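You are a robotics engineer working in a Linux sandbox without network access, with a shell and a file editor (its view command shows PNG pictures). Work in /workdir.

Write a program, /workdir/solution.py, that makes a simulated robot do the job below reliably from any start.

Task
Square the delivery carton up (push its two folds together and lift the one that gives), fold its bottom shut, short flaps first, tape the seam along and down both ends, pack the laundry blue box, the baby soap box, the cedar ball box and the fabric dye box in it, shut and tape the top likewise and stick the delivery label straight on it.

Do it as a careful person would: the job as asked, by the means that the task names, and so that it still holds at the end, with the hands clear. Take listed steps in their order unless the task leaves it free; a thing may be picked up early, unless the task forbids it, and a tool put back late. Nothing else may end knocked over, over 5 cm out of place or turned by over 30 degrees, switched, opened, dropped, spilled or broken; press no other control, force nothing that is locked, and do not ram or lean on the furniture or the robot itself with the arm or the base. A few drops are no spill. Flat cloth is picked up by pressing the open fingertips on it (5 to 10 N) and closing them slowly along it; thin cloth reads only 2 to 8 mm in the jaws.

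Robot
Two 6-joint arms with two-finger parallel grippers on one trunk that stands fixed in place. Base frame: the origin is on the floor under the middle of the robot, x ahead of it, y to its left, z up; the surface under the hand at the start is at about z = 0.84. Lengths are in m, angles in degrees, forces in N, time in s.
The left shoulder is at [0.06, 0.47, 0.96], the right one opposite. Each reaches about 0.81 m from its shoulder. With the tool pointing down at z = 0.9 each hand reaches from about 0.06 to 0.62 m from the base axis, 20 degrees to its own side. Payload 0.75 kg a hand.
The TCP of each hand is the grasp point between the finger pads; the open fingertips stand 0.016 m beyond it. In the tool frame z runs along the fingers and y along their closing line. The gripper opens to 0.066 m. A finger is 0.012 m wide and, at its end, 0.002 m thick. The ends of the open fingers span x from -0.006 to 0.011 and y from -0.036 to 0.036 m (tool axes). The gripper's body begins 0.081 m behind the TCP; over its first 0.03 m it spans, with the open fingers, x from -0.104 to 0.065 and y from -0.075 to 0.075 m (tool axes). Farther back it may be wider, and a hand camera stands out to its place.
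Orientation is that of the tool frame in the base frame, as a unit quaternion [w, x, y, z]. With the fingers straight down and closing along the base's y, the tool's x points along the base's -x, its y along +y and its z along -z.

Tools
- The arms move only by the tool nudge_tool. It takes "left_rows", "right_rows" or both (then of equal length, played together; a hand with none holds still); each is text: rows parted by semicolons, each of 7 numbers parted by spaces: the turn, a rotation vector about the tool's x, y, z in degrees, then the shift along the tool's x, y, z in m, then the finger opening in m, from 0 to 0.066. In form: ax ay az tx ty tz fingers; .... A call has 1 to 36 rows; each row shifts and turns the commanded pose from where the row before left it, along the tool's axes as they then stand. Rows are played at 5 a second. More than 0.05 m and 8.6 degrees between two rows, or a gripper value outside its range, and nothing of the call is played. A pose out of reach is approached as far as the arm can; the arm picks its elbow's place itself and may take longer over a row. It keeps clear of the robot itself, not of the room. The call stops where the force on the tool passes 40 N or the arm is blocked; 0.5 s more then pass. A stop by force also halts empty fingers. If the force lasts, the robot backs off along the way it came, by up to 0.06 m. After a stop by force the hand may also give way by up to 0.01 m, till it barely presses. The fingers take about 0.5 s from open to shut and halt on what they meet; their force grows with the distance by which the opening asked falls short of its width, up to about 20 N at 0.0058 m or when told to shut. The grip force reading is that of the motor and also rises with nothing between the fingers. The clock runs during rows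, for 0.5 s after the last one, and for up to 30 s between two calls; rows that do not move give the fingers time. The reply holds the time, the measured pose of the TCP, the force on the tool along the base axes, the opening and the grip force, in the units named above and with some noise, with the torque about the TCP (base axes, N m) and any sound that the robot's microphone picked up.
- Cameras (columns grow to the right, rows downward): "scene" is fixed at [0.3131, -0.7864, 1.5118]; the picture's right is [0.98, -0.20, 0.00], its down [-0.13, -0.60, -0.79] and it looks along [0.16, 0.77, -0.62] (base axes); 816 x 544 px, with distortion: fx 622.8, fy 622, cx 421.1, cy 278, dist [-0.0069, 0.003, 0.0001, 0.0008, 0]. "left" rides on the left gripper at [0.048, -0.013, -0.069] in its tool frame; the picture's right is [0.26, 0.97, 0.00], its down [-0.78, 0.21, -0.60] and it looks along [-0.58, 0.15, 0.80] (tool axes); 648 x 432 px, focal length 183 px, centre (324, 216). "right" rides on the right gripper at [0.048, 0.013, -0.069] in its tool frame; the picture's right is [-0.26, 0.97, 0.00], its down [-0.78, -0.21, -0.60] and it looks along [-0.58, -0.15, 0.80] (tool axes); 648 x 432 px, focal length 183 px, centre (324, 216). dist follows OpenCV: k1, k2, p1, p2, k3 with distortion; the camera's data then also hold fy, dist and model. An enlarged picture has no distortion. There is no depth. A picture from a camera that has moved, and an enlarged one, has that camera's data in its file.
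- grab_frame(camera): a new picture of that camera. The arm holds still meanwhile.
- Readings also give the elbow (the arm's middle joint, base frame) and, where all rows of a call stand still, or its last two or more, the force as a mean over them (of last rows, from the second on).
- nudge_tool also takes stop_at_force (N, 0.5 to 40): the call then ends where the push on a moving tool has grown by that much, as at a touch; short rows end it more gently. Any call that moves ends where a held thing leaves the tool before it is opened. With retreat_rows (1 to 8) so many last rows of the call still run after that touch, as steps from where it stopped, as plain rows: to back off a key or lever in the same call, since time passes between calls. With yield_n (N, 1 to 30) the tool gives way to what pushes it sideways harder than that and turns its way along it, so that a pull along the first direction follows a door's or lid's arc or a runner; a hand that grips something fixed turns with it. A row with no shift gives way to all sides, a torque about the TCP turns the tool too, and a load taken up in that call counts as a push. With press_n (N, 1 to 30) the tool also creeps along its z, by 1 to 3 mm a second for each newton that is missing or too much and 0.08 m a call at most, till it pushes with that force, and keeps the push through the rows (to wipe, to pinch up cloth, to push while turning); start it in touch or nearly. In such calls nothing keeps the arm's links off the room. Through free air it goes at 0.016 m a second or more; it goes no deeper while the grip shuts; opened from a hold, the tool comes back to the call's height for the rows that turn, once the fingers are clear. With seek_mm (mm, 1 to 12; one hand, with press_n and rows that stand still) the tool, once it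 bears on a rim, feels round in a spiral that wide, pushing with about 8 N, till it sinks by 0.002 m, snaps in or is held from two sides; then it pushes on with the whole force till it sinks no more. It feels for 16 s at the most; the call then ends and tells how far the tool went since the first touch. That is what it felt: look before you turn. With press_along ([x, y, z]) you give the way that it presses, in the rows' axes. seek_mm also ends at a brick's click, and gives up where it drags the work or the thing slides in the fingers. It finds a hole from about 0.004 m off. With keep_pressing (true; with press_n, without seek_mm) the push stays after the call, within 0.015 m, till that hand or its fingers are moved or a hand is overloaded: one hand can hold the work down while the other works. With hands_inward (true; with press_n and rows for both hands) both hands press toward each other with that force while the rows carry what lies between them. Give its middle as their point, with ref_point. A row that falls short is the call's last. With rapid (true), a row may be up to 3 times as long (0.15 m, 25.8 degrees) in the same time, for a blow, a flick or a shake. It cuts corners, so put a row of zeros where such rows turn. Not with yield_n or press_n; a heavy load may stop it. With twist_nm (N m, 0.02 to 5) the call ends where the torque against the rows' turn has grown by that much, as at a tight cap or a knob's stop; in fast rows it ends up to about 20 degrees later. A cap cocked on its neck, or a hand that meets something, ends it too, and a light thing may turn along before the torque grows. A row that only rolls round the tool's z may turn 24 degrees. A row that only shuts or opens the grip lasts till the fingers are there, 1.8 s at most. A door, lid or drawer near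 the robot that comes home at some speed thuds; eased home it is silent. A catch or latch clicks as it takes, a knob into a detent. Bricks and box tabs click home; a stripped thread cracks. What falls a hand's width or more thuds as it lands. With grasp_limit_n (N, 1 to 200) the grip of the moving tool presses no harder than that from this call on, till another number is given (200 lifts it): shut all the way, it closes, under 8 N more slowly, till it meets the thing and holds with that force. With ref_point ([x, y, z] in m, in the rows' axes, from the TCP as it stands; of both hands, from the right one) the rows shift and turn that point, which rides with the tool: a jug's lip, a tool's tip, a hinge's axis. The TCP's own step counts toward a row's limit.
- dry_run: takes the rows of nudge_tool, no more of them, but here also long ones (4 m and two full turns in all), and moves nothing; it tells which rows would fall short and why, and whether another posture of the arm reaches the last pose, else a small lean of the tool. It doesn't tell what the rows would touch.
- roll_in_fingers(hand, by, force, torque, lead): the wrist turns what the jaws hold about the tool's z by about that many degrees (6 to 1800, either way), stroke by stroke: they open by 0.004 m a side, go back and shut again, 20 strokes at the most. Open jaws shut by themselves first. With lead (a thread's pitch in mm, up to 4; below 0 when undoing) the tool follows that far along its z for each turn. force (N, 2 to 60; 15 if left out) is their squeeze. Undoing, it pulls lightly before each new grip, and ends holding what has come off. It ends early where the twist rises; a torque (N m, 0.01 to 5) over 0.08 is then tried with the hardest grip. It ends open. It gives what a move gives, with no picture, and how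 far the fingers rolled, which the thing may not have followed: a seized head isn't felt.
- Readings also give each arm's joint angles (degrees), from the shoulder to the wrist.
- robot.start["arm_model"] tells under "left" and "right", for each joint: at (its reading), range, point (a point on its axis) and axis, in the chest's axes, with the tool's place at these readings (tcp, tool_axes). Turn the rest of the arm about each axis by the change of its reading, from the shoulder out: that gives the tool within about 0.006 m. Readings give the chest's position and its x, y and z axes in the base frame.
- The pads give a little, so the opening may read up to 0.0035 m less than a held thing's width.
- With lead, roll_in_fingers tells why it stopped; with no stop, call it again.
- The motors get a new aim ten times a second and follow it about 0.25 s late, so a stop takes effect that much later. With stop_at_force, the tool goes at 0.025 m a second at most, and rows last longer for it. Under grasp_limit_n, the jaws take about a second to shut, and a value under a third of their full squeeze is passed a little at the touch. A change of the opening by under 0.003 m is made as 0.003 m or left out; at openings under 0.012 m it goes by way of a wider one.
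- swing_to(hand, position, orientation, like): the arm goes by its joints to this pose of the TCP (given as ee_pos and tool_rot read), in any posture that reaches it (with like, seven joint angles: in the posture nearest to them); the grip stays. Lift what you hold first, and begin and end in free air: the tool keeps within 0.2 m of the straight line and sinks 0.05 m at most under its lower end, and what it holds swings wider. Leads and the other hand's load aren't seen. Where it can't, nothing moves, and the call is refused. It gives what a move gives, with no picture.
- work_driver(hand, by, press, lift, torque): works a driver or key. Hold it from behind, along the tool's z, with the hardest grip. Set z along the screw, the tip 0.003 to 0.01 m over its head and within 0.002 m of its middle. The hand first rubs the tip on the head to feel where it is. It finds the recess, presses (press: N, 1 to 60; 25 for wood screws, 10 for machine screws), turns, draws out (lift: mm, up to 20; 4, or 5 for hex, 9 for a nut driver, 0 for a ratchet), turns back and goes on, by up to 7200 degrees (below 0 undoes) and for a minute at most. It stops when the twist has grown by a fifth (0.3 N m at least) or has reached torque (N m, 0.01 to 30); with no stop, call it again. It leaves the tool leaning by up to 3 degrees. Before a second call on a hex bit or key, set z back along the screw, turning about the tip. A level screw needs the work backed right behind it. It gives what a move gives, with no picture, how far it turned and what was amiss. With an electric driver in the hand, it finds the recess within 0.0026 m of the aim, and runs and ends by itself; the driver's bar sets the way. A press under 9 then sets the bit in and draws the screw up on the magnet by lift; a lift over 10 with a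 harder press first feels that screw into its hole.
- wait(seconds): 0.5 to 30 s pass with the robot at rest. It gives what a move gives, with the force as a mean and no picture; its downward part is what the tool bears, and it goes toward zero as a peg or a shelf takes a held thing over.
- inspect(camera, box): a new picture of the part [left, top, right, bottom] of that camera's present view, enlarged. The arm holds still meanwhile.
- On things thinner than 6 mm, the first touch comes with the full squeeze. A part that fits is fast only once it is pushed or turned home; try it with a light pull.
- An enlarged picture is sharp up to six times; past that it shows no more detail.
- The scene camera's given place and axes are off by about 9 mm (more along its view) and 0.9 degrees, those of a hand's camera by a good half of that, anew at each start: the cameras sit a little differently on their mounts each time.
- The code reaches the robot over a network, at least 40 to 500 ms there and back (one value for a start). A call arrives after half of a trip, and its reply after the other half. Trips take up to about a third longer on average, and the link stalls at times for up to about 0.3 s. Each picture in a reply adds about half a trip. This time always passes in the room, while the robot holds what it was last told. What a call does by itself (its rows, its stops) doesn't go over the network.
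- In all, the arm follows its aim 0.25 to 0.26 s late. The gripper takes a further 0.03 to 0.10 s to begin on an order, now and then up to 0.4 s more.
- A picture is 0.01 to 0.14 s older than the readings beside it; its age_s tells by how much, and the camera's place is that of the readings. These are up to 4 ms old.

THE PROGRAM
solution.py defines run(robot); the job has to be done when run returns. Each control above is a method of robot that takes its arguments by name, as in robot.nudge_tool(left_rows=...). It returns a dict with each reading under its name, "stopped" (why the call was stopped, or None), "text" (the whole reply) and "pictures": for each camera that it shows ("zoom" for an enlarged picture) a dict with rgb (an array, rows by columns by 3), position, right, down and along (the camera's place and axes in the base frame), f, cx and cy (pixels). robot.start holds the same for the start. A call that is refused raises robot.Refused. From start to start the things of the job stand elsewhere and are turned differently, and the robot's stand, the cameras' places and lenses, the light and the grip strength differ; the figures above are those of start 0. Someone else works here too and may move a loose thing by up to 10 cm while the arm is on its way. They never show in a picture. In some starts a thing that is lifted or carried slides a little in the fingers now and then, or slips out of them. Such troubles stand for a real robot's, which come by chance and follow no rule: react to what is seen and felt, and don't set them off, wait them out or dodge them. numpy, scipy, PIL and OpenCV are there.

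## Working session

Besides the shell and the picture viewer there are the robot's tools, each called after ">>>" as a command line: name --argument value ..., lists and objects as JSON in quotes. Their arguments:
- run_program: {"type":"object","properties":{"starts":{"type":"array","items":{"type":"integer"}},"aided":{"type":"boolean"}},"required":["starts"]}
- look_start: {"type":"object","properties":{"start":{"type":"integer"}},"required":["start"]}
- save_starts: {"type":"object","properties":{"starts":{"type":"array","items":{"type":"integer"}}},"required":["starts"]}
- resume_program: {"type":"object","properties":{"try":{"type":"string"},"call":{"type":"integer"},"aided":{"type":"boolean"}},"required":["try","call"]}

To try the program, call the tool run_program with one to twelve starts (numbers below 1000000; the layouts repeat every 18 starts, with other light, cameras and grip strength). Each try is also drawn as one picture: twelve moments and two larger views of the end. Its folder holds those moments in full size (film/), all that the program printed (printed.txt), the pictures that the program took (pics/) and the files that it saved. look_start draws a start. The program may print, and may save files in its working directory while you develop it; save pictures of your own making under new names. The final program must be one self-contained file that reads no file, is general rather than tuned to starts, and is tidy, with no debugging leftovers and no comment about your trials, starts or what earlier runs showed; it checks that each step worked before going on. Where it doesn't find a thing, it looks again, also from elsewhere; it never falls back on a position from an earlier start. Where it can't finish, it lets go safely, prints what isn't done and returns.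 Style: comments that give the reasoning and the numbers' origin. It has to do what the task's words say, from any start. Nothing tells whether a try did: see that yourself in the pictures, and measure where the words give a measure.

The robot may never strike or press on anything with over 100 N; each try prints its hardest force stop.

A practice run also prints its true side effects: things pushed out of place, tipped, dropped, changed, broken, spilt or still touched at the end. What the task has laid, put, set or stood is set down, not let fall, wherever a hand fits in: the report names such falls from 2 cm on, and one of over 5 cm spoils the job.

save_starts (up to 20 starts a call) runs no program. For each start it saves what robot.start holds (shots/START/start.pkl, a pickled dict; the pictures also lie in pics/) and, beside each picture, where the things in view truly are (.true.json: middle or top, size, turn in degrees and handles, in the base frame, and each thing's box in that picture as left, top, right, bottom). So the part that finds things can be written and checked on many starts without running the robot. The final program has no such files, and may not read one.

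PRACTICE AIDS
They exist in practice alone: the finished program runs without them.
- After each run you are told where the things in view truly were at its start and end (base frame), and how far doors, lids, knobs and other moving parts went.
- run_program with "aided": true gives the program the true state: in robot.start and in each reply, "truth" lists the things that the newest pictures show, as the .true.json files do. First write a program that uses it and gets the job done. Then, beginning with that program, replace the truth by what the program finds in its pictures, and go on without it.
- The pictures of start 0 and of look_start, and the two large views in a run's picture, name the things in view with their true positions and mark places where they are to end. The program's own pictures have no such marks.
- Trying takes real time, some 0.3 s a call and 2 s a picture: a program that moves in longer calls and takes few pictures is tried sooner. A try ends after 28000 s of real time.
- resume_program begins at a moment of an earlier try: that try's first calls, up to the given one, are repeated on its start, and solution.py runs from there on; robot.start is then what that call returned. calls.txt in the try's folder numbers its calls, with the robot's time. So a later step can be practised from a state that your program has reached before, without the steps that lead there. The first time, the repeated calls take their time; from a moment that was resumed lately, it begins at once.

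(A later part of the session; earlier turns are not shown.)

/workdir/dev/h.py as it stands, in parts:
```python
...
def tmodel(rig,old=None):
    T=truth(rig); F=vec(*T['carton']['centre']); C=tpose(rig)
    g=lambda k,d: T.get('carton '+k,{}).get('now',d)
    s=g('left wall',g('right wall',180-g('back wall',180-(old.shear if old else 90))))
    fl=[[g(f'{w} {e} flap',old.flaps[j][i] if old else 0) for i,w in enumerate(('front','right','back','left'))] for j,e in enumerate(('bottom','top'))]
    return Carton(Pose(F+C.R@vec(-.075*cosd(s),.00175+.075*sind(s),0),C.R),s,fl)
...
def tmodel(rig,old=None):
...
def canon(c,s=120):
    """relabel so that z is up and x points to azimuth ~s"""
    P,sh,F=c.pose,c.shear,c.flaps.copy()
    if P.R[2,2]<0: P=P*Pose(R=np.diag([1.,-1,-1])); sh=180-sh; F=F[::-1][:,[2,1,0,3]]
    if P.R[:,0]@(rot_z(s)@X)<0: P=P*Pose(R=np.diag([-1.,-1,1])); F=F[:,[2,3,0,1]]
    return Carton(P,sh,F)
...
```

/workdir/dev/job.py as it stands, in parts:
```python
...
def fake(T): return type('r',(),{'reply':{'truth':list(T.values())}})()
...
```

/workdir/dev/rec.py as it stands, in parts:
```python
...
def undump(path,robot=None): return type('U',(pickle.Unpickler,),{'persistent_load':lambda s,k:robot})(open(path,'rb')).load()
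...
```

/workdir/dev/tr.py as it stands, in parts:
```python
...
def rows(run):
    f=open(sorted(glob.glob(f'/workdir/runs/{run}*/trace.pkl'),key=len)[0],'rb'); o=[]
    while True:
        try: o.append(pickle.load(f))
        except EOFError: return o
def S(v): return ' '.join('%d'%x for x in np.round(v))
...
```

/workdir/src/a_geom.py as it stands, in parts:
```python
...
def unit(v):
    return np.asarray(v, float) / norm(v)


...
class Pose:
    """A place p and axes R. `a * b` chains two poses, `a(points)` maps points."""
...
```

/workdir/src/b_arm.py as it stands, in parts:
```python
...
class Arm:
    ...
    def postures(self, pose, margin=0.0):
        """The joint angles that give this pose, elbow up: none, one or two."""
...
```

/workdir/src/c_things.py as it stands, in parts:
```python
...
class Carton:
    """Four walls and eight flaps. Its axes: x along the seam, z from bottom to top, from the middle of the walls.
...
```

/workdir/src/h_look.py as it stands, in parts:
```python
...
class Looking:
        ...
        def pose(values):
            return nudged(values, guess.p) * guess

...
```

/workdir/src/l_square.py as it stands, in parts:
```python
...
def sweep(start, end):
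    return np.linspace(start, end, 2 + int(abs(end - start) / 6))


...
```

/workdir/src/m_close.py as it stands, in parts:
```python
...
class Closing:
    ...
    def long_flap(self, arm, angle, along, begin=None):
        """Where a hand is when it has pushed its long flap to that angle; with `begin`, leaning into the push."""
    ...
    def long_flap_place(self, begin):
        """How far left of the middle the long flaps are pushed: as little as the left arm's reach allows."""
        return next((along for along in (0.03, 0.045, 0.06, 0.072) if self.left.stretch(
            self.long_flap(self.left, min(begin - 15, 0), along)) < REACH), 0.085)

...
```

```bash
cd /workdir; grep -n -A14 "== top" runs/115_start22/log.txt | head -30; grep -A22 "== top" runs/115_start20/log.txt; ls runs/115_start22/*.pkl; cat > /tmp/a.py <<'E'
import sys; sys.path.insert(0,'/workdir/dev')
from job import *
import glob
for run in ('115_start22','115_start20'):
  for f in sorted(glob.glob(f'/workdir/runs/{run}/trouble_*.pkl'))[:2]:
    j=undump(f); c=j.carton; print(f,c.pose.p.round(3),round(c.seam),c.flaps[1], j.right.q.round())
    far,near=c.flaps[1,[0,2]]
    along=j.long_flap_place(-35)
    for a in sweep(near-16,92):
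        p=j.long_flap(j.right,a,along-.03,near); print(round(a),p.p.round(3),[q.round() for q in j.right.postures(p,1)])
    break
E
python3 /tmp/a.py
```

```text
113:== top call 682 t=799 made 677
114-[687] see carton 0.76 [438 -170 892] s 130 sh 87 [-35 67 -34 66] err [-0.2 -0.3 -0.3] -0.4 -0.0 [0 1 1 0]
115-! fold the long top flaps: the right hand cannot reach [0.41 -0.198 0.972]
116- at call 706 rows:252 < play:312 < move:289 < fold_long_flaps_over_goods:155 < attempt:79
117-[716] see carton 0.76 [437 -169 892] s 131 sh 87 [88 90 -36 90] err [-0.1 -0.5 -0.1] 0.3 -0.1 [36 4 -1 1]
118-! fold the long top flaps: not yet
119-[721] see carton 0.74 [436 -170 892] s 131 sh 87 [85 91 -34 89] err [-1.1 -1.3 -0.2] 0.1 -0.1 [33 6 0 0]
120-! fold the long top flaps: the right hand cannot reach [0.41 -0.197 0.967]
121- at call 740 rows:252 < play:312 < move:289 < fold_long_flaps_over_goods:155 < attempt:79
122-[750] see carton 0.76 [436 -168 892] s 131 sh 87 [88 90 -35 90] err [0.2 -0.6 -0.1] 0.2 -0.1 [36 5 -1 1]
123-! fold the long top flaps: not yet
124-[755] see carton 0.75 [435 -168 892] s 131 sh 87 [85 91 -33 90] err [-1. -1.3 -0.2] 0.0 -0.1 [33 6 1 1]
125-! fold the long top flaps: the right hand cannot reach [0.406 -0.198 0.982]
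126- at call 776 rows:252 < play:312 < move:289 < fold_long_flaps_over_goods:155 < attempt:79
127-[786] see carton 0.76 [436 -167 892] s 131 sh 87 [87 90 -35 90] err [-0.1 -0.1 -0. ] 0.2 -0.1 [35 5 -1 1]
== top call 690 t=742 made 681
[695] see carton 0.91 [388 -136 892] s 131 sh 87 [-40 67 -35 67] err [0.4 -0.2 -0.5] 0.2 -0.1 [1 1 0 1]
! fold the long top flaps: the right hand cannot reach [0.361 -0.164 0.957]
 at call 716 rows:252 < play:312 < move:289 < fold_long_flaps_over_goods:155 < attempt:79
[726] see carton 0.79 [386 -136 892] s 131 sh 87 [90 91 -35 90] err [0.3 -1.4 -0.1] 0.2 -0.1 [38 5 0 1]
! fold the long top flaps: not yet
[731] see carton 0.86 [385 -135 892] s 131 sh 87 [89 92 -35 88] err [0. -1.2 -0.1] 0.0 -0.3 [37 7 0 -1]
! fold the long top flaps: the right hand cannot reach [0.359 -0.163 0.957]
 at call 749 rows:252 < play:312 < move:289 < fold_long_flaps_over_goods:155 < attempt:79
[759] see carton 0.79 [385 -135 892] s 131 sh 87 [89 91 -35 90] err [0.3 -0.6 -0.1] 0.1 -0.2 [37 6 0 1]
! fold the long top flaps: not yet
[764] see carton 0.86 [385 -135 892] s 131 sh 87 [87 92 -35 88] err [0. -1.2 -0.2] 0.0 -0.3 [36 7 -1 0]
refused right [46. 10. 81. -0. 82. 6.] [50. -75. 172. -25. 57. 59.] it found no way there; nothing moved
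refused right [48. -24. 117. -10. 72. 27.] [50. -75. 172. -25. 57. 59.] it found no way there; nothing moved
[795] see carton 0.91 [385 -135 892] s 131 sh 87 [54 90 51 90] err [-0.1 -0.9 -0.3] 0.3 -0.3 [1 1 -2 1]
== tape2 call 795 t=872 made 784
[797] see gun 0.79 err [4.7 0.4 -0.1] yaw 0.7
[799] see gun 0.49 err [6. 1. -0.1] yaw 0.6
[801] see gun 0.81 err [5.3 1.5 -0.1] yaw 0.7
[803] see gun 0.52 err [5.2 1.3 -0.1] yaw 0.7
[813] see gun held 0.67 roller err [-1 -1 -3] piv -1.1 true -0.1 [-69 17 -55]
[817] see carton 0.87 [386 -135 892] s 131 sh 87 [53 91 52 90] err [0.7 -1.1 -0.5] 0.1 -0.4 [0 2 -1 1]
refused right [44. -4. 63. 1. 122. 44.] [-9. 14. 98. 108. 53. 111.] it found no way there; nothing moved
runs/115_start22/before_crease.pkl
runs/115_start22/before_long.pkl
runs/115_start22/before_pack1.pkl
runs/115_start22/before_pack2.pkl
runs/115_start22/before_pack3.pkl
runs/115_start22/before_pack4.pkl
runs/115_start22/before_short.pkl
runs/115_start22/before_short2.pkl
runs/115_start22/before_spread.pkl
runs/115_start22/before_square.pkl
runs/115_start22/before_survey.pkl
runs/115_start22/before_tape.pkl
runs/115_start22/before_top.pkl
runs/115_start22/before_turn.pkl
runs/115_start22/trace.pkl
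runs/115_start22/trouble_706.pkl
runs/115_start22/trouble_740.pkl
runs/115_start22/trouble_776.pkl
runs/115_start22/trouble_810.pkl
runs/115_start22/trouble_840.pkl
runs/115_start22/trouble_876.pkl
runs/115_start22/trouble_886.pkl
/workdir/runs/115_start22/trouble_706.pkl [ 0.438 -0.17   0.892] 131 [ 90.     90.    -35.144  90.   ] [ 32. -24. 156. -24. -22.  19.]
-51 [ 0.333 -0.265  0.982] [array([  32.,  -24.,  156.,  157.,   22., -162.]), array([ 32., -24., 156., -23., -22.,  18.])]
-45 [ 0.336 -0.262  0.987] [array([  32.,  -24.,  154.,  153.,   17., -157.]), array([ 32., -24., 154., -27., -17.,  23.])]
-39 [ 0.34  -0.259  0.993] [array([  33.,  -25.,  151.,  144.,   12., -148.]), array([ 33., -25., 151., -36., -12.,  32.])]
-33 [ 0.343 -0.256  0.998] [array([  33.,  -25.,  148.,  128.,    9., -132.]), array([ 33., -25., 148., -52.,  -9.,  48.])]
-27 [ 0.348 -0.252  1.003] [array([  33.,  -24.,  145.,   98.,    6., -101.]), array([ 33., -24., 145., -82.,  -6.,  79.])]
-21 [ 0.353 -0.248  1.008] [array([ 34., -24., 142.,  61.,   7., -65.]), array([  34.,  -24.,  142., -119.,   -7.,  115.])]
-15 [ 0.358 -0.244  1.012] [array([ 34., -22., 140.,  38.,   9., -41.]), array([  34.,  -22.,  140., -142.,   -9.,  139.])]
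-9 [ 0.363 -0.239  1.014] [array([ 34., -21., 137.,  25.,  12., -28.]), array([  34.,  -21.,  137., -155.,  -12.,  152.])]
-3 [ 0.368 -0.235  1.015] [array([ 35., -19., 134.,  18.,  15., -21.]), array([  35.,  -19.,  134., -162.,  -15.,  159.])]
3 [ 0.373 -0.23   1.015] [array([ 35., -18., 131.,  15.,  17., -18.]), array([  35.,  -18.,  131., -165.,  -17.,  162.])]
8 [ 0.378 -0.226  1.014] [array([ 35., -16., 129.,  13.,  18., -16.]), array([  35.,  -16.,  129., -167.,  -18.,  164.])]
14 [ 0.383 -0.222  1.012] [array([ 35., -14., 128.,  12.,  20., -15.]), array([  35.,  -14.,  128., -168.,  -20.,  165.])]
20 [ 0.388 -0.218  1.01 ] [array([ 36., -13., 126.,  11.,  21., -13.]), array([  36.,  -13.,  126., -169.,  -21.,  167.])]
26 [ 0.392 -0.214  1.007] [array([ 36., -11., 124.,  10.,  22., -12.]), array([  36.,  -11.,  124., -170.,  -22.,  168.])]
32 [ 0.397 -0.21   1.003] [array([ 36.,  -9., 123.,   9.,  23., -12.]), array([  36.,   -9.,  123., -171.,  -23.,  168.])]
38 [ 0.4   -0.207  0.998] [array([ 36.,  -8., 122.,   8.,  23., -11.]), array([  36.,   -8.,  122., -172.,  -23.,  169.])]
44 [ 0.403 -0.204  0.992] [array([ 36.,  -6., 121.,   8.,  24., -10.]), array([  36.,   -6.,  121., -172.,  -24.,  170.])]
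50 [ 0.406 -0.202  0.987] [array([ 36.,  -5., 120.,   7.,  25., -10.]), array([  36.,   -5.,  120., -173.,  -25.,  170.])]
56 [ 0.408 -0.2    0.982] [array([ 36.,  -4., 119.,   7.,  25., -10.]), array([  36.,   -4.,  119., -173.,  -25.,  170.])]
62 [ 0.409 -0.199  0.977] [array([ 36.,  -3., 118.,   7.,  26.,  -9.]), array([  36.,   -3.,  118., -173.,  -26.,  171.])]
68 [ 0.41  -0.198  0.972] [array([ 36.,  -2., 118.,   6.,  27.,  -9.])]
74 [ 0.411 -0.198  0.966] [array([ 36.,  -1., 117.,   6.,  27.,  -8.])]
80 [ 0.411 -0.197  0.961] [array([ 37.,   0., 117.,   6.,  28.,  -8.])]
86 [ 0.411 -0.197  0.957] [array([ 37.,   1., 116.,   5.,  29.,  -8.])]
92 [ 0.411 -0.197  0.952] [array([ 37.,   2., 116.,   5.,  29.,  -8.])]
/workdir/runs/115_start20/trouble_225.pkl [ 0.406 -0.147  0.968] 120 [90. 90. 90. 90.] [ -4.   8. 109. 125.  41. 104.]
74 [ 0.368 -0.162  1.051] [array([ 51.,  -7., 108., -17.,  45.,  29.]), array([  51.,   -7.,  108.,  163.,  -45., -151.])]
78 [ 0.369 -0.162  1.047] [array([ 50.,  -6., 107., -17.,  45.,  29.]), array([  50.,   -6.,  107.,  163.,  -45., -151.])]
83 [ 0.369 -0.161  1.044] [array([ 50.,  -6., 107., -16.,  45.,  28.]), array([  50.,   -6.,  107.,  164.,  -45., -152.])]
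88 [ 0.37  -0.161  1.04 ] [array([ 50.,  -5., 107., -15.,  46.,  28.]), array([  50.,   -5.,  107.,  165.,  -46., -152.])]
92 [ 0.37  -0.161  1.036] [array([ 50.,  -5., 107., -15.,  46.,  27.]), array([  50.,   -5.,  107.,  165.,  -46., -153.])]
```

```bash
cd /workdir; for r in 9 19 20; do echo "--- $r"; grep -B7 -A1 "roller is caught" runs/115_start$r/log.txt | head -12; done; cat dev/tr.py | head -40
```

```text
--- 9
[244] see gun 0.73 err [3.2 0.8 -0.1] yaw 0.9
[246] see gun 0.59 err [2.4 0.2 0. ] yaw 0.8
[256] see gun held 0.64 roller err [1 -3 -8] piv -0.9 true 0.9 [-73 17 -54]
[260] see carton 0.78 [367 -161 967] s 126 sh 92 [52 90 52 90] err [-0.8 -0.9 0.4] 0.3 -0.6 [-1 -6 -1 -8]
[268] see carton 0.87 [367 -163 968] s 126 sh 91 [90 90 82 90] err [-1.5 -2. 1.3] 0.1 -1.1 [-1 -7 -8 -7]
[268] see gun held 0.52 roller err [-2 -3 -7] piv -0.5 true 0.9 [-71 20 -52]
[279] see carton 0.89 [361 -157 972] s 126 sh 92 [89 90 88 90] err [-0.7 -1.2 1.1] -0.0 -0.7 [-2 -7 -2 -7]
! tape the bottom: the roller is caught
 at call 280 roll:188 < press_tape:208 < tape_first_wall:246 < tape:217 < <lambda>:45 < attempt:79
--
[359] see gun 0.73 err [3.4 1.2 -0.1] yaw 1.1
[361] see gun 0.61 err [2.3 0.8 -0.1] yaw 1.0
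--- 19
[182] see gun 0.69 err [1.8 0.2 -0.1] yaw 1.0
[184] see gun 0.62 err [0.8 1.2 -0.1] yaw 0.3
[194] see gun held 0.54 roller err [-1 1 -1] piv -0.4 true 0.7 [-73 18 -53]
[198] see carton 0.73 [378 -155 966] s 124 sh 94 [54 90 52 90] err [-0.8 0.4 -0.3] 0.5 1.2 [0 -2 -1 1]
[206] see carton 0.82 [382 -158 965] s 123 sh 91 [90 90 84 90] err [2.6 -2.5 -1.2] -0.3 -1.9 [0 -3 -6 -1]
[206] see gun held 0.44 roller err [-2 -2 -3] piv -0.6 true -0.1 [-71 20 -52]
[217] see carton 0.87 [378 -152 970] s 123 sh 90 [90 90 82 90] err [4.2 -2. -1.1] -0.4 -2.3 [0 -3 -8 -1]
! tape the bottom: the roller is caught
 at call 218 roll:188 < press_tape:208 < tape_first_wall:246 < tape:217 < <lambda>:45 < attempt:79
--
[242] see gun 0.74 err [1.8 1.2 -0. ] yaw 0.1
[244] see gun 0.62 err [1.4 1.9 -0.1] yaw -0.0
--- 20
[190] see gun 0.61 err [4.2 0.2 -0. ] yaw 0.6
[200] see gun held 0.56 roller err [-2 -1 1] piv -0.0 true 0.3 [-69 17 -54]
[204] see carton 0.86 [414 -154 966] s 120 sh 91 [54 91 51 90] err [1.7 -2.3 -0.3] 0.4 -1.3 [1 0 -2 -3]
refused right [41. -6. 65. 0. 121. 42.] [-15. 2. 99. 101. 46. 124.] it found no way there; nothing moved
[213] see carton 0.78 [411 -153 965] s 120 sh 93 [91 90 79 90] err [-1.1 -0.7 -0.9] 0.5 0.1 [1 -1 -12 -3]
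[213] see gun held 0.51 roller err [-4 -3 -7] piv 1.1 true 2.1 [-69 19 -51]
[224] see carton 0.77 [406 -147 968] s 120 sh 93 [89 90 81 90] err [-1.1 -1.2 -2.2] 0.6 0.1 [-2 -1 -9 -3]
! tape the bottom: the roller is caught
 at call 225 roll:188 < press_tape:208 < tape_first_wall:246 < tape:217 < <lambda>:45 < attempt:79
--
[252] see gun 0.59 err [3.5 0.4 -0. ] yaw 0.5
[264] see gun held 0.57 roller err [-1 -2 1] piv 0.1 true 0.2 [-70 17 -53]
"""python3 dev/tr.py RUN a b: per call the true carton against the believed one, the tips and the roller"""
from job import *
def rows(run):
    f=open(sorted(glob.glob(f'/workdir/runs/{run}*/trace.pkl'),key=len)[0],'rb'); o=[]
    while True:
        try: o.append(pickle.load(f))
        except EOFError: return o
def S(v): return ' '.join('%d'%x for x in np.round(v))
if __name__=='__main__':
    a,b=map(int,sys.argv[2:4]); old=None
    for r in rows(sys.argv[1]):
        if not r['carton']: continue
        B=Carton(Pose(*r['carton'][:2]),*r['carton'][2:]); t=old=tmodel(fake(r['truth']),old) or old
        if not a<=r['n']<=b: continue
        if not t.lies: t=canon(t,B.seam)
        d=B.pose.inv()*t.pose; L,R=[Pose(x[0],x[1]) for x in r['arms']]; Ti=t.pose.inv()
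        o=[r['n'],'dC',S(d.p*1000),'/',' '.join('%.1f'%x for x in turn_of(d.R)),'sh%.0f'%t.shear,S(t.flaps[1]),'| L',S((Ti(L.ahead(TIP).p)-LID*Z)*1000)]
        g=r['truth'].get('red tape gun')
        if r['gun'] and g:
            P=R.inv(); c=P(g['centre']); u=unit(c-P(g['handles'][0])-.0165*Y); w=unit(np.cross(u,Y)); G=R*Pose(c,np.column_stack([u,np.cross(w,u),w]))
            I=Pose(*r['gun']); goal=Pose(*r['arms'][1][2:4]); ax=Ti.R@G.R[:,2]
            o+=['| ro',S((Ti(G(ROLLER))-LID*Z)*1000),'ax',S(np.degrees(ax[::2])*np.sign(ax[1])),'defl',S(Ti.R@((R*I)(ROLLER)-(goal*I)(ROLLER))*1000)]
        else: o+=['| R',S((Ti(R.ahead(TIP).p)-LID*Z)*1000),'op',S([x[4]*1000 for x in r['arms']])]
        print(*o,*[h[7:] for h in r['heard']])
```

```bash
cd /workdir/dev; python3 tr.py 115_start9 266 281; echo; python3 tr.py 115_start19 204 219; echo; python3 tr.py 115_start20 211 226; echo; grep -n "see carton" ../runs/115_start12/log.txt | sed -n 9,16p
```

```text
266 dC 0 -1 0 / 0.1 0.0 -0.1 sh93 90 97 90 97 | L 68 -1 7 | ro -180 -9 3 ax 3 0 defl -3 -59 -66
267 dC 0 -1 0 / 0.2 0.1 -0.1 sh93 90 97 90 97 | L 68 -1 7 | ro -180 -8 4 ax 2 1 defl -1 2 -6
268 dC 0 -1 0 / 0.2 0.1 -0.1 sh93 90 97 90 97 | L 68 -1 7 | ro -180 -8 4 ax 2 1 defl -1 2 -6
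269 dC 1 -2 -1 / 0.5 -0.2 -0.1 sh93 90 97 90 97 | L 69 -1 7 | ro -140 -7 -59 ax 2 1 defl -1 0 -7
270 dC 1 -2 -1 / 0.5 -0.2 -0.1 sh93 90 97 90 97 | L 69 -1 7 | ro -138 -7 -54 ax 2 1 defl 0 2 -8
271 dC 1 -2 -1 / 0.5 -0.2 -0.1 sh93 90 97 90 97 | L 69 -1 7 | ro -139 -7 -52 ax 2 1 defl 0 1 -8
272 dC 5 -1 1 / -0.2 1.8 -0.1 sh93 90 97 90 97 | L 62 -3 7 | ro -127 -9 -45 ax 3 2 defl -8 0 -12 rip
273 dC 7 -1 2 / -0.5 2.4 -0.1 sh93 90 97 90 97 | L 60 -4 7 | ro -127 -10 -50 ax 3 2 defl -9 1 -8
274 dC 8 0 3 / -0.5 2.7 -0.1 sh93 90 97 90 97 | L 59 -4 7 | ro -127 -10 -56 ax 3 2 defl -10 0 -8
275 dC 9 0 3 / -0.6 3.1 -0.1 sh93 90 97 90 97 | L 58 -4 7 | ro -127 -11 -41 ax 3 2 defl -9 0 -14
276 dC 9 0 3 / -0.8 3.3 -0.1 sh93 90 97 90 97 | L 58 -4 7 | ro -127 -10 -41 ax 3 3 defl -10 0 -15 rip
277 dC 9 0 3 / -0.8 3.3 -0.1 sh93 90 97 90 97 | L 58 -4 7 | ro -127 -12 -23 ax 3 2 defl -10 1 -16
278 dC 9 0 3 / -0.8 3.3 -0.1 sh93 90 97 90 97 | L 58 -4 7 | ro -127 -12 -23 ax 3 2 defl -10 1 -16
279 dC 9 0 3 / -0.8 3.3 -0.1 sh93 90 97 90 97 | L 58 -4 7 | ro -127 -12 -23 ax 3 2 defl -10 1 -16
280 dC 1 -1 -1 / -0.0 0.0 -0.0 sh93 90 97 90 97 | L 58 -4 7 | ro -127 -8 -18 ax 4 3 defl -18 1 -23 rip
281 dC 1 -1 -1 / -0.1 0.0 0.1 sh93 90 97 90 97 | L 58 -4 7 | ro -133 36 115 ax 4 3 defl -3 -2 -8 snap

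204 dC 0 0 0 / 0.1 0.0 -0.4 sh93 90 93 90 91 | L 70 1 5 | ro -179 1 5 ax 0 1 defl -1 -59 -66
205 dC 0 0 0 / 0.1 0.0 -0.4 sh93 90 93 90 91 | L 70 1 5 | ro -180 0 5 ax 0 1 defl -1 2 -6
206 dC 0 0 0 / 0.1 0.0 -0.4 sh93 90 93 90 91 | L 70 1 5 | ro -179 0 7 ax 0 1 defl -1 2 -6
207 dC 3 1 1 / -0.2 -0.3 0.3 sh93 90 93 90 91 | L 70 1 5 | ro -143 3 -58 ax 0 1 defl -2 1 -7
208 dC 3 1 1 / -0.2 -0.3 0.3 sh93 90 93 90 91 | L 70 1 5 | ro -141 2 -54 ax 0 1 defl -1 1 -8
209 dC 6 1 3 / -0.5 1.0 0.2 sh93 90 93 90 91 | L 66 0 5 | ro -126 0 -42 ax 1 1 defl -8 1 -11
210 dC 7 2 4 / -0.5 1.4 0.3 sh93 90 93 90 91 | L 64 0 5 | ro -127 0 -47 ax 2 1 defl -9 1 -7 rip
211 dC 8 2 4 / -0.7 1.8 0.4 sh93 90 93 90 91 | L 63 -1 5 | ro -126 -1 -55 ax 2 1 defl -10 0 -9
212 dC 9 2 5 / -0.7 2.1 0.4 sh93 90 93 90 91 | L 62 -1 4 | ro -127 1 -39 ax 1 1 defl -10 3 -13
213 dC 10 2 6 / -0.9 2.6 0.3 sh93 90 93 90 91 | L 60 -1 4 | ro -127 -2 -39 ax 1 1 defl -10 2 -14 rip
214 dC 11 2 6 / -0.9 3.0 0.3 sh93 90 93 90 91 | L 59 -1 4 | ro -127 -3 -22 ax 1 1 defl -9 1 -15
215 dC 11 3 6 / -0.8 3.0 0.3 sh93 90 93 90 91 | L 59 -1 4 | ro -127 -3 -23 ax 2 1 defl -10 1 -16
216 dC 11 3 6 / -0.8 3.0 0.3 sh93 90 93 90 91 | L 59 -1 4 | ro -127 -3 -23 ax 2 1 defl -10 1 -16
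217 dC 11 3 6 / -0.8 3.0 0.3 sh93 90 93 90 91 | L 59 -1 4 | ro -127 -3 -23 ax 2 1 defl -10 1 -16
218 dC 4 2 2 / -1.1 -0.5 0.5 sh93 90 93 90 91 | L 59 -1 4 | ro -126 -1 -11 ax 3 2 defl -20 1 -27
219 dC 4 2 2 / -1.0 -0.5 0.5 sh93 90 93 90 91 | L 59 -1 4 | ro -134 45 113 ax 3 3 defl -3 -3 -9 snap

211 dC 0 0 0 / -0.0 0.1 -0.3 sh92 90 91 90 93 | L 68 2 6 | ro -179 -7 4 ax 1 -1 defl -1 -60 -66
212 dC 0 0 0 / -0.0 0.1 -0.3 sh92 90 91 90 93 | L 68 2 6 | ro -179 -8 4 ax 1 -1 defl -2 0 -7
213 dC 0 0 0 / -0.0 0.1 -0.3 sh92 90 91 90 93 | L 68 2 6 | ro -179 -8 4 ax 1 -1 defl -2 0 -7
214 dC 0 -1 1 / 1.5 -0.1 -0.5 sh92 90 91 90 93 | L 69 2 6 | ro -138 -5 -58 ax 0 -1 defl -1 1 -8
215 dC 0 -1 1 / 1.5 -0.1 -0.5 sh92 90 91 90 93 | L 69 2 6 | ro -136 -7 -54 ax 1 -1 defl 0 0 -8
216 dC 6 0 5 / 0.7 2.4 -0.4 sh92 90 91 90 93 | L 60 -1 6 | ro -128 -7 -50 ax 2 0 defl -8 1 -12
217 dC 7 0 5 / 0.5 2.8 -0.4 sh92 90 91 90 93 | L 59 -1 6 | ro -128 -10 -54 ax 2 1 defl -9 -1 -9 rip
218 dC 7 0 5 / 0.5 3.0 -0.4 sh92 90 91 90 93 | L 59 -1 6 | ro -127 -10 -57 ax 2 0 defl -10 -3 -8
219 dC 7 0 5 / 0.5 3.0 -0.4 sh92 90 91 90 93 | L 59 -1 6 | ro -127 -10 -60 ax 3 0 defl -11 -3 -9
220 dC 7 0 5 / 0.4 3.1 -0.5 sh92 90 91 90 93 | L 59 -1 6 | ro -127 -7 -43 ax 2 0 defl -10 -1 -14
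221 dC 7 0 5 / 0.4 3.1 -0.5 sh92 90 91 90 93 | L 58 -1 6 | ro -127 -6 -40 ax 2 0 defl -11 0 -15 rip
222 dC 8 0 5 / 0.4 3.1 -0.3 sh92 90 91 90 93 | L 58 -1 6 | ro -127 -8 -24 ax 2 0 defl -10 0 -16
223 dC 8 0 5 / 0.4 3.1 -0.3 sh92 90 91 90 93 | L 58 -1 6 | ro -127 -8 -24 ax 2 0 defl -10 0 -16
224 dC 8 0 5 / 0.5 3.1 -0.4 sh92 90 91 90 93 | L 58 -1 6 | ro -127 -6 -21 ax 2 0 defl -10 0 -16
225 dC 1 -1 2 / 1.3 0.3 -0.5 sh92 90 91 90 93 | L 58 -1 6 | ro -127 -6 -11 ax 3 1 defl -20 0 -22 rip
226 dC 1 -1 2 / 1.3 0.3 -0.4 sh92 90 91 90 93 | L 58 -1 6 | ro -138 46 115 ax 3 2 defl -4 2 -8 snap

27:[169] see carton 0.88 [377 -157 967] s 123 sh 92 [1 88 -1 89] err [-0.5 0.6 0.3] -0.1 -0.1 [1 1 -1 -1]
29:[177] see carton 0.89 [377 -158 966] s 123 sh 92 [0 88 -1 89] err [-1.4 0.3 -0.1] 0.1 0.3 [0 1 -1 -1]
30:[183] see carton 0.82 [376 -158 967] s 122 sh 92 [28 88 38 89] err [-0.6 1.8 0.2] -0.5 0.3 [3 1 -1 -1]
31:[193] see carton 0.85 [377 -159 966] s 123 sh 92 [56 90 51 90] err [-0.2 0.3 0.1] 0.2 0.3 [3 2 -2 0]
38:[222] see carton 0.85 [377 -160 966] s 123 sh 92 [54 91 51 90] err [0.1 -1.1 -0.1] 0.5 0.0 [1 2 -2 0]
39:[227] see carton 0.90 [377 -160 965] s 122 sh 92 [90 90 81 90] err [-0.2 -1. -1.4] -0.0 -0.1 [-1 0 -9 0]
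41:[236] see carton 0.96 [374 -157 967] s 123 sh 92 [88 90 88 90] err [-0.5 -1.2 -2.2] 0.1 -0.2 [-2 0 -2 0]
42:[244] see carton 0.92 [371 -154 970] s 123 sh 92 [85 90 84 90] err [-1.2 -1.2 -2.3] 0.1 -0.0 [-6 0 -6 0]
```

```bash
cd /workdir/dev; cat lat.py; python3 lat.py 111 112 115
```

```text
"""python3 dev/lat.py RUNS: lateral error of the roller per strip (first wall, lid thirds, last wall), and rips against it"""
from tr import *
H={}
for d in sorted(sum([glob.glob(f'/workdir/runs/{a}*') for a in sys.argv[1:]],[])):
    old=None; o=[]; last=None; out=[]
    f=open(d+'/trace.pkl','rb'); rs=[]
    while True:
        try: rs.append(pickle.load(f))
        except EOFError: break
    for r in rs+[dict(carton=rs[-1]['carton'],gun=None,truth={})]:
        if not r['carton']: continue
        B=Carton(Pose(*r['carton'][:2]),*r['carton'][2:]); g=r['truth'].get('red tape gun')
        if not r['gun']:
            if len(o)>10:
                A=np.array(o); s=[]
                for lo,hi in ((-200,-116),(-116,-30),(-30,40),(40,116),(116,200)):
                    m=(A[:,0]>lo)&(A[:,0]<=hi); s.append('%d(%d,%.0f)'%(np.median(A[m,1][:4 if lo>100 else 99]),np.median(A[m,2][:4 if lo>100 else 99]),np.median(A[m,3][:4 if lo>100 else 99])) if m.any() else '-')
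                out.append(' '.join(s))
            o=[]; last=None; continue
        if not g: continue
        t=old=tmodel(fake(r['truth']),old) or old; t=canon(t,B.seam); Ti=t.pose.inv(); R=Pose(*r['arms'][1][:2])
        P=R.inv(); c=P(g['centre']); u=unit(c-P(g['handles'][0])-.0165*Y); w=unit(np.cross(u,Y)); G=R*Pose(c,np.column_stack([u,np.cross(w,u),w]))
        I=Pose(*r['gun']); goal=Pose(*r['arms'][1][2:4]); ro=(Ti(G(ROLLER))-LID*Z)*1000; df=Ti.R@((R*I)(ROLLER)-(goal*I)(ROLLER))*1000
        n=len(re.findall(r'\brip\b',' '.join(r['heard'])))
        on='lid' if abs(ro[0])<112 and 9<ro[2]<15 and df[2]>5 else 'wall' if 120<abs(ro[0])<129 and ro[2]<0 else None
        if on:
            o.append((ro[0],ro[1],1000*(t.pose.inv().R@(G(ROLLER)-(R*I)(ROLLER)))[1],math.degrees(math.asin(u[2]))))
            if last is not None and last[0]==on and norm(ro-last[1])>19: H.setdefault((on,int(np.clip(min(ro[1],last[1][1],key=abs),-12,16)//2*2)),[]).append(n>0)
        last=(on,ro) if on else None
    print(d[14:].replace('start',''),' | '.join(out))
for k in sorted(H): print(k,'%d/%d'%(sum(H[k]),len(H[k])),end='; ')
111_6 -1(0,-0) 1(1,-1) 6(3,-1) 8(6,-2) 5(6,-2) | -1(0,-0) 1(0,-0) 4(2,-1) 1(3,-1) 3(3,-1) | 2(1,1) 2(0,2) 4(2,1) 4(2,1) 4(2,1)
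111_7 0(0,-1) 1(1,-1) 1(2,-1) 1(1,-1) 1(1,-1) | 0(0,-1) -2(-4,0) -1(0,-1) 0(0,-1) 0(-1,-1)
111_8 0(-2,1) -3(0,1) -2(0,0) -4(0,0) -4(0,1) | 4(1,-1) 2(1,-1) 0(1,-1) 0(1,-1) 0(0,-1)
112_10 -7(0,0) 0(1,-0) 4(1,-0) 4(2,-0) 3(2,-0) | 3(1,-1) -2(-4,1) -1(-3,1) -2(-4,1) -2(-4,1)
112_11 -2(-1,0) 5(0,-0) 7(3,-1) 1(5,-1) 6(5,-1) | -2(-3,-0) 0(-1,-1) 0(-1,-1) 4(4,-2) 3(3,-2) | 1(0,-1) 0(-1,-1) 3(1,-2) 3(2,-2) 2(2,-1)
112_12 
112_13 0(0,-0) 0(1,-1) 0(0,-0) 0(0,-1) 0(0,-1) | 1(0,-0) 3(3,-1) 5(4,-1) 3(3,-1) 1(1,-1)
112_15 0(-2,0) 16(12,-3) 17(16,-4) 17(17,-4) 12(11,-2) | 0(-1,-0) -1(-2,0) 0(0,-0) -1(0,-0) 3(3,-0) | 0(-1,-0) 3(0,-1) 4(2,-1) 5(3,-1) 7(5,-1) | 1(-1,-0) 0(-3,1) 0(0,-0) 1(0,-0) 4(2,-0) | -1(-3,1) 4(2,-0) 8(7,-2) 11(8,-1) 16(14,-3)
112_16 -6(-5,2) -9(-5,2) -5(-5,2) -4(-2,1) -3(-3,1) | -2(-4,2) -1(-2,2) -1(-3,2) -4(-3,2) 7(6,-0) | -2(-4,1) -2(-4,1) -4(-3,1) -3(-4,1) 0(0,-0) | -2(-3,1) -2(-3,1) -3(-4,1) -2(-3,1) -2(-3,1)
112_22 
112_9 
115_12 -7(-7,1) 0(-1,-1) 0(0,-1) -2(0,-1) 2(3,-2) | 0(0,-0) 0(-1,-0) -1(-1,-0) 0(0,-1) 0(-2,-0)
115_18 0(1,0) -1(0,0) 0(0,0) 1(0,0) -2(0,1) | -1(-1,-0) -3(-1,-0) -2(-2,0) -2(0,-0) -4(-1,0) | 2(0,-0) 2(1,-1) 4(2,-1) 4(2,-1) 4(2,-1)
115_19 0(1,0) -4(1,-0) -3(3,-0) 0(3,-1) -1(3,-0) | 3(2,-1) 6(5,-2) 5(6,-2) 6(8,-2) 14(9,-2)
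115_20 -4(-3,1) 1(-1,0) 2(0,-0) 0(0,-0) 2(-1,-0) | 8(6,-2) 8(7,-3) 8(7,-3) 5(5,-3) 4(3,-2)
115_21 1(1,0) 4(4,-1) 8(8,-2) 11(12,-3) 12(12,-2) | -2(-4,0) -5(-5,1) -5(-5,1) -5(-4,0) -4(-4,1) | 3(1,-0) 3(1,-0) 14(12,-3) 14(12,-3) 12(10,-3)
115_22 -7(-1,1) 0(-1,1) 0(-1,0) -8(-1,1) 5(0,0)
115_23 -5(-3,1) 2(-3,0) 2(-1,-0) -7(0,-0) 5(-2,0) | -5(-7,1) -6(-6,0) -1(-4,-0) -3(-4,-0) -2(-4,-0)
115_9 -6(-7,1) -2(-5,1) -1(-4,0) -3(-4,0) 0(-1,-1) | -1(-3,-0) 2(0,-1) -1(-3,-0) -2(-3,-0) -3(-4,-0)
('lid', -10) 1/1; ('lid', -8) 0/1; ('lid', -6) 17/17; ('lid', -4) 35/36; ('lid', -2) 69/71; ('lid', 0) 64/67; ('lid', 2) 38/40; ('lid', 4) 19/22; ('lid', 6) 12/20; ('lid', 8) 1/2; ('lid', 10) 3/6; ('lid', 12) 3/5; ('lid', 14) 1/3; ('lid', 16) 0/10; ('wall', -8) 6/6; ('wall', -6) 5/7; ('wall', -4) 4/4; ('wall', -2) 14/14; ('wall', 0) 11/11; ('wall', 2) 15/15; ('wall', 4) 5/5; ('wall', 6) 2/3; ('wall', 8) 2/3; ('wall', 10) 0/1; ('wall', 12) 0/2; ('wall', 16) 0/9; 
```

```bash
cd /workdir/dev; grep -n "^==\|^!" ../runs/115_start21/log.txt | cut -c1-110 | sed -n 4,30p; cat > /tmp/piv.py <<'E'
import sys; sys.path.insert(0,'/workdir/dev')
from tr import *
a,b=map(int,sys.argv[2:4]); old=None
for r in rows(sys.argv[1]):
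    if not r['carton']: continue
    B=Carton(Pose(*r['carton'][:2]),*r['carton'][2:]); t=old=tmodel(fake(r['truth']),old) or old
    g=r['truth'].get('red tape gun')
    if not a<=r['n']<=b or not(r['gun'] and g): continue
    t=canon(t,B.seam); Ti=t.pose.inv(); R=Pose(*r['arms'][1][:2])
    P=R.inv(); c=P(g['centre']); u=unit(c-P(g['handles'][0])-.0165*Y); w=unit(np.cross(u,Y)); G=R*Pose(c,np.column_stack([u,np.cross(w,u),w]))
    I=Pose(*r['gun']); goal=Pose(*r['arms'][1][2:4]); ax=Ti.R@G.R[:,2]; hz=Ti.R@R.R[:,2]
    print(r['n'],'ro',S((Ti(G(ROLLER))-LID*Z)*1000),'piv %.1f'%math.degrees(math.asin(u[2])),'c',S(c*1000),'ax',S(np.degrees(ax[::2])*np.sign(ax[1])),'hand',S(np.degrees(hz[::2])*np.sign(hz[1])),'defl',S(Ti.R@((R*I)(ROLLER)-(goal*I)(ROLLER))*1000),'fl',S(t.flaps[1][::2]),'op %.1f'%(r['arms'][1][4]*1000),*[h[7:] for h in r['heard']])
E

```

```text
20:== short call 114 t=143 made 113
23:== crease call 132 t=169 made 131
25:== long call 146 t=201 made 145
29:== tape call 171 t=235 made 170
44:! tape the bottom: a move was stopped: stopped in row 3 (right hand): the force on the tool passed its limi
46:! get clear: a move was stopped: stopped in row 5 (right hand): the force on the tool passed its limit at 4
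53:! tape the bottom: not yet
72:== turn call 398 t=517 made 392
75:== spread call 428 t=549 made 422
78:== pack1 call 446 t=568 made 440
86:== pack2 call 488 t=609 made 482
94:== pack3 call 527 t=644 made 521
103:== pack4 call 571 t=685 made 564
111:== short2 call 609 t=720 made 602
114:== top call 626 t=746 made 619
117:== tape2 call 658 t=802 made 651
139:== home call 770 t=955 made 760
143:== label call 787 t=972 made 777
149:== end call 828 t=1034 made 818
150:== finished call 830 made 820
```

```bash
cd /workdir/dev; python3 /tmp/piv.py 115_start21 218 264; echo; python3 /tmp/piv.py 115_start21 700 745
```

```text
218 ro -134 2 -2 piv 0.0 c -71 18 -52 ax 0 1 hand 0 1 defl -2 -1 -6 fl 90 90 op 11.2
219 ro -108 2 15 piv 0.1 c -73 15 -52 ax 1 1 hand 1 1 defl 4 -1 -5 fl 90 90 op 11.1
220 ro -106 1 15 piv 0.4 c -72 14 -52 ax 1 1 hand 1 1 defl 4 -1 -5 fl 90 90 op 11.1
221 ro -106 1 15 piv 0.4 c -72 14 -52 ax 1 1 hand 1 1 defl 4 -1 -5 fl 90 90 op 11.1
222 ro -108 2 15 piv 0.4 c -72 15 -52 ax 1 1 hand 1 1 defl 3 1 -6 fl 90 90 op 11.1
223 ro -109 1 18 piv 0.1 c -72 14 -52 ax 1 1 hand 1 1 defl 3 -1 -6 fl 90 90 op 11.1
224 ro -105 3 13 piv -0.4 c -72 15 -53 ax 1 1 hand 1 0 defl -7 -2 4 fl 90 90 op 11.1 rip
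225 ro -105 6 13 piv -0.8 c -72 15 -53 ax 1 1 hand 1 0 defl -7 -1 8 fl 90 90 op 11.1
226 ro -83 3 12 piv -0.0 c -72 15 -53 ax 1 0 hand 1 0 defl -8 -2 8 fl 90 90 op 11.2 rip
227 ro -83 3 13 piv -0.6 c -72 16 -53 ax 1 0 hand 1 0 defl -7 -4 9 fl 90 90 op 11.2
228 ro -66 4 13 piv -0.8 c -72 16 -54 ax 1 0 hand 1 0 defl -13 -5 8 fl 90 90 op 11.2 rip
229 ro -55 4 13 piv -0.3 c -72 16 -54 ax 1 0 hand 1 -1 defl -8 -5 8 fl 90 90 op 11.2 rip
230 ro -39 4 12 piv -0.6 c -72 16 -54 ax 1 0 hand 1 0 defl -10 -6 8 fl 90 90 op 11.2 rip
231 ro -33 6 12 piv -0.9 c -72 16 -54 ax 1 0 hand 1 0 defl -7 -5 8 fl 90 90 op 11.2
232 ro -30 8 13 piv -1.1 c -72 16 -54 ax 1 1 hand 1 0 defl -3 -5 8 fl 90 90 op 11.1
233 ro -28 7 13 piv -0.8 c -72 16 -54 ax 1 0 hand 1 0 defl -3 -5 8 fl 90 90 op 11.1
234 ro -28 6 13 piv -0.8 c -72 16 -54 ax 1 0 hand 1 0 defl -3 -5 8 fl 90 90 op 11.1
235 ro -26 9 13 piv -1.3 c -71 15 -55 ax 1 1 hand 1 0 defl -3 -5 8 fl 90 90 op 11.1
236 ro -28 9 13 piv -1.6 c -71 15 -55 ax 1 1 hand 1 0 defl -3 -5 8 fl 90 90 op 11.1
237 ro -29 7 13 piv -0.9 c -72 16 -54 ax 1 1 hand 1 0 defl -4 -3 8 fl 90 90 op 11.1
238 ro -26 9 13 piv -1.6 c -72 16 -55 ax 1 2 hand 1 0 defl -2 -3 8 fl 90 90 op 11.1
239 ro -27 8 13 piv -2.0 c -71 16 -56 ax 2 2 hand 1 0 defl 1 -5 7 fl 90 90 op 11.1
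240 ro -26 9 12 piv -1.7 c -72 15 -55 ax 1 1 hand 1 0 defl 1 -3 8 fl 90 90 op 11.1
241 ro -6 9 12 piv -1.9 c -72 15 -55 ax 2 2 hand 1 0 defl -5 -2 8 fl 90 90 op 11.1 rip
242 ro -5 8 12 piv -1.8 c -72 15 -55 ax 2 1 hand 1 0 defl -5 -3 8 fl 90 90 op 11.1 rip
243 ro 24 10 12 piv -2.4 c -72 16 -56 ax 2 2 hand 1 0 defl -6 -4 8 fl 90 90 op 11.1 rip
244 ro 49 14 13 piv -3.1 c -71 16 -57 ax 2 3 hand 1 0 defl -7 -3 9 fl 90 90 op 11.1 rip
245 ro 75 11 12 piv -2.2 c -71 16 -56 ax 2 2 hand 1 0 defl -8 -2 9 fl 90 90 op 11.2 rip
246 ro 104 11 12 piv -2.6 c -71 15 -57 ax 3 2 hand 2 -1 defl -8 -2 11 fl 90 90 op 11.2 rip
247 ro 104 11 12 piv -2.6 c -71 15 -57 ax 3 2 hand 1 -1 defl -8 -2 11 fl 90 90 op 11.2
248 ro 103 12 12 piv -2.8 c -71 15 -57 ax 3 2 hand 1 -1 defl -8 -2 11 fl 90 90 op 11.2
249 ro 122 14 13 piv -2.2 c -71 12 -57 ax 3 2 hand 1 1 defl 5 2 -6 fl 90 90 op 11.1
250 ro 131 12 5 piv -2.1 c -71 12 -57 ax 3 1 hand 1 0 defl 4 1 -9 fl 90 90 op 11.0
251 ro 134 12 -25 piv -2.3 c -70 11 -57 ax 4 0 hand 1 0 defl 2 1 -10 fl 90 90 op 11.0
252 ro 126 13 -23 piv -2.4 c -70 11 -58 ax 3 1 hand 0 0 defl 7 1 -15 fl 90 90 op 11.1 rip
253 ro 126 14 -13 piv -2.7 c -70 12 -57 ax 3 1 hand 1 0 defl 8 1 -15 fl 90 90 op 11.1 rip
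254 ro 126 13 -28 piv -2.4 c -70 12 -57 ax 3 0 hand 1 0 defl 7 1 -11 fl 90 90 op 11.1 rip
255 ro 126 12 -31 piv -2.3 c -70 11 -57 ax 3 0 hand 1 0 defl 8 1 -10 fl 90 90 op 11.1
256 ro 126 11 -49 piv -2.0 c -70 11 -56 ax 3 0 hand 1 0 defl 7 2 -10 fl 90 90 op 11.1 rip
257 ro 135 12 -48 piv -2.4 c -70 12 -58 ax 4 0 hand 2 0 defl 0 1 -9 fl 90 90 op 11.1
258 ro 137 11 -51 piv -2.4 c -69 11 -57 ax 4 0 hand 2 0 defl 0 1 -9 fl 90 90 op 11.1
259 ro 137 11 -51 piv -2.4 c -69 11 -57 ax 4 0 hand 2 0 defl 0 1 -9 fl 90 90 op 11.1
260 ro 138 -1 -61 piv -2.1 c -70 11 -56 ax 1 3 hand -1 3 defl 2 4 -43 fl 90 90 op 11.1 o far: 1, the hardest at 40 N  in row 3 (right hand): the force on the tool passed its limit at 40 N (the readings are from after the stop); the commanded pose is now the measured one
261 ro 140 29 -73 piv -2.2 c -70 11 -56 ax 2 5 hand -1 5 defl 4 -21 -145 fl 90 90 op 11.1 o far: 2, the hardest at 40 N  in row 5 (right hand): the force on the tool passed its limit at 40 N (the readings are from after the stop); the commanded pose is now the measured one
262 ro 145 79 52 piv -2.4 c -69 12 -56 ax 2 6 hand -1 5 defl 4 0 -10 fl 90 90 op 11.1 snap o far: 2, the hardest at 40 N
263 ro 144 80 53 piv -2.7 c -70 12 -57 ax 2 6 hand -1 5 defl 4 0 -9 fl 90 90 op 11.0 o far: 2, the hardest at 40 N
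264 ro 144 79 55 piv -2.4 c -70 12 -56 ax 2 5 hand -1 5 defl 4 0 -8 fl 90 90 op 11.0 o far: 2, the hardest at 40 N

700 ro -108 5 13 piv -0.1 c -71 14 -53 ax 2 0 hand 2 0 defl 5 3 -8 fl 90 90 op 11.1
701 ro -107 4 14 piv -0.1 c -71 14 -53 ax 2 0 hand 2 0 defl 4 3 -7 fl 90 90 op 11.1 o far: 2, the hardest at 40 N
702 ro -109 1 20 piv -0.1 c -71 14 -52 ax 2 0 hand 2 0 defl 4 2 -6 fl 90 90 op 11.1 o far: 2, the hardest at 40 N
703 ro -102 -1 13 piv -0.4 c -71 15 -53 ax 3 -1 hand 3 -1 defl -2 -2 4 fl 90 90 op 11.1 rip o far: 2, the hardest at 40 N
704 ro -104 2 13 piv -1.1 c -71 15 -54 ax 3 -1 hand 3 -2 defl -3 -4 8 fl 90 90 op 11.1 o far: 2, the hardest at 40 N
705 ro -106 2 13 piv -0.5 c -71 15 -53 ax 3 -2 hand 3 -2 defl -4 -3 10 fl 90 90 op 11.1 o far: 2, the hardest at 40 N
706 ro -87 3 13 piv -0.5 c -71 16 -53 ax 3 -1 hand 2 -2 defl -5 -3 8 fl 90 90 op 11.1 rip o far: 2, the hardest at 40 N
707 ro -83 2 13 piv -0.0 c -72 16 -53 ax 2 -2 hand 2 -2 defl -4 -3 9 fl 90 90 op 11.1 o far: 2, the hardest at 40 N
708 ro -63 2 13 piv -0.5 c -71 16 -53 ax 1 -1 hand 1 -2 defl -4 -3 8 fl 90 90 op 11.1 rip o far: 2, the hardest at 40 N
709 ro -37 3 13 piv -0.4 c -71 16 -53 ax 1 -1 hand 1 -2 defl -3 -3 8 fl 90 90 op 11.1 rip o far: 2, the hardest at 40 N
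710 ro -34 5 13 piv -0.9 c -72 17 -54 ax 1 -1 hand 1 -2 defl 2 -3 8 fl 90 90 op 11.1 o far: 2, the hardest at 40 N
711 ro -34 3 13 piv -0.0 c -71 16 -53 ax 1 -2 hand 1 -2 defl 3 -3 8 fl 90 90 op 11.1 o far: 2, the hardest at 40 N
712 ro -32 4 13 piv -0.5 c -71 15 -54 ax 1 -1 hand 1 -2 defl 3 -3 8 fl 90 90 op 11.1
713 ro -32 4 13 piv -0.5 c -71 15 -54 ax 1 -1 hand 1 -2 defl 3 -3 8 fl 90 90 op 11.1
714 ro -33 5 13 piv -1.1 c -71 16 -54 ax 2 -1 hand 1 -2 defl -3 -4 7 fl 90 90 op 11.1 o far: 2, the hardest at 40 N
715 ro -4 12 12 piv -2.6 c -71 16 -57 ax 2 1 hand 1 -2 defl -2 -3 7 fl 90 90 op 11.1 rip o far: 2, the hardest at 40 N
716 ro 19 17 12 piv -3.7 c -71 16 -58 ax 3 2 hand 1 -2 defl -6 -2 8 fl 90 90 op 11.1 rip o far: 2, the hardest at 40 N
717 ro 48 13 13 piv -3.2 c -70 16 -57 ax 3 1 hand 1 -2 defl -6 -4 9 fl 90 90 op 11.1 rip o far: 2, the hardest at 40 N
718 ro 72 14 13 piv -3.5 c -70 16 -58 ax 3 1 hand 1 -2 defl -10 -4 10 fl 90 90 op 11.1 rip o far: 2, the hardest at 40 N
719 ro 102 14 13 piv -3.2 c -70 15 -57 ax 3 1 hand 1 -2 defl -9 -4 10 fl 90 90 op 11.2 rip o far: 2, the hardest at 40 N
720 ro 102 14 13 piv -3.2 c -70 15 -57 ax 3 1 hand 1 -2 defl -9 -4 10 fl 90 90 op 11.2
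721 ro 102 14 13 piv -3.2 c -70 15 -57 ax 3 1 hand 1 -2 defl -9 -4 10 fl 90 90 op 11.2
722 ro 121 13 14 piv -2.6 c -70 13 -57 ax 3 1 hand 1 -1 defl 5 2 -8 fl 90 90 op 11.0 o far: 2, the hardest at 40 N
723 ro 130 12 9 piv -2.9 c -69 12 -58 ax 3 0 hand 0 -1 defl 3 0 -11 fl 90 90 op 11.0 o far: 2, the hardest at 40 N
724 ro 133 14 -19 piv -2.7 c -69 12 -58 ax 3 -1 hand 0 -1 defl 1 1 -9 fl 90 90 op 11.0 o far: 2, the hardest at 40 N
725 ro 126 14 -18 piv -2.4 c -69 11 -58 ax 2 -1 hand -1 -1 defl 7 3 -12 fl 90 90 op 11.1 rip o far: 2, the hardest at 40 N
726 ro 127 16 -20 piv -3.1 c -69 11 -58 ax 2 -1 hand -1 -1 defl 8 4 -11 fl 90 90 op 11.1 rip o far: 2, the hardest at 40 N
727 ro 126 12 -12 piv -2.5 c -69 11 -58 ax 2 -1 hand -1 -1 defl 8 3 -12 fl 90 90 op 11.1 o far: 2, the hardest at 40 N
728 ro 126 9 -27 piv -2.6 c -69 12 -57 ax 1 -1 hand -1 -1 defl 8 0 -9 fl 90 90 op 11.0 rip o far: 2, the hardest at 40 N
729 ro 126 12 -30 piv -2.4 c -69 12 -57 ax 1 -1 hand -1 -1 defl 8 2 -9 fl 90 90 op 11.0 o far: 2, the hardest at 40 N
730 ro 126 13 -46 piv -2.3 c -69 12 -58 ax 1 -1 hand -1 -1 defl 8 3 -7 fl 90 90 op 11.0 rip o far: 2, the hardest at 40 N
731 ro 135 11 -50 piv -2.7 c -69 11 -58 ax 3 -1 hand 0 -1 defl 0 1 -10 fl 90 90 op 11.0 o far: 2, the hardest at 40 N
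732 ro 135 11 -50 piv -2.7 c -69 11 -58 ax 3 -1 hand 0 -1 defl 0 1 -10 fl 90 90 op 11.0
733 ro 135 11 -50 piv -2.7 c -69 11 -58 ax 3 -1 hand 0 -1 defl 0 1 -10 fl 90 90 op 11.0
734 ro 133 -1 -23 piv -2.5 c -69 12 -57 ax 0 0 hand -2 -1 defl 0 2 -10 fl 90 90 op 11.0 o far: 2, the hardest at 40 N
735 ro 126 0 -18 piv -2.5 c -69 11 -58 ax -1 0 hand -3 -1 defl 6 3 -12 fl 90 90 op 11.0 rip o far: 2, the hardest at 40 N
736 ro 126 -1 -18 piv -2.3 c -69 11 -58 ax -1 0 hand -3 0 defl 8 3 -9 fl 90 90 op 11.0 o far: 2, the hardest at 40 N
737 ro 126 0 -20 piv -2.8 c -69 11 -58 ax -1 0 hand -4 0 defl 8 3 -9 fl 90 90 op 11.0 rip o far: 2, the hardest at 40 N
738 ro 127 0 -20 piv -2.2 c -68 11 -58 ax -1 0 hand -3 0 defl 7 4 -15 fl 90 90 op 11.1 o far: 2, the hardest at 40 N
739 ro 126 -3 -12 piv -2.3 c -69 11 -57 ax -1 0 hand -3 0 defl 8 3 -13 fl 90 90 op 11.1 rip o far: 2, the hardest at 40 N
740 ro 126 -3 -25 piv -2.5 c -69 12 -57 ax -1 -1 hand -4 -1 defl 8 1 -8 fl 90 90 op 11.1 rip o far: 2, the hardest at 40 N
741 ro 126 -1 -30 piv -2.9 c -69 11 -58 ax -1 -1 hand -4 -1 defl 8 1 -8 fl 90 90 op 11.1 o far: 2, the hardest at 40 N
742 ro 126 0 -48 piv -2.4 c -69 11 -58 ax -1 -1 hand -4 -1 defl 8 2 -8 fl 90 90 op 11.1 rip o far: 2, the hardest at 40 N
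743 ro 135 0 -48 piv -2.8 c -69 11 -58 ax 0 0 hand -3 -1 defl 1 2 -9 fl 90 90 op 11.1 o far: 2, the hardest at 40 N
744 ro 136 0 -50 piv -2.8 c -69 10 -58 ax 0 0 hand -3 -1 defl 1 2 -9 fl 90 90 op 11.1
745 ro 136 0 -50 piv -2.8 c -69 10 -58 ax 0 0 hand -3 -1 defl 1 2 -9 fl 90 90 op 11.1
```

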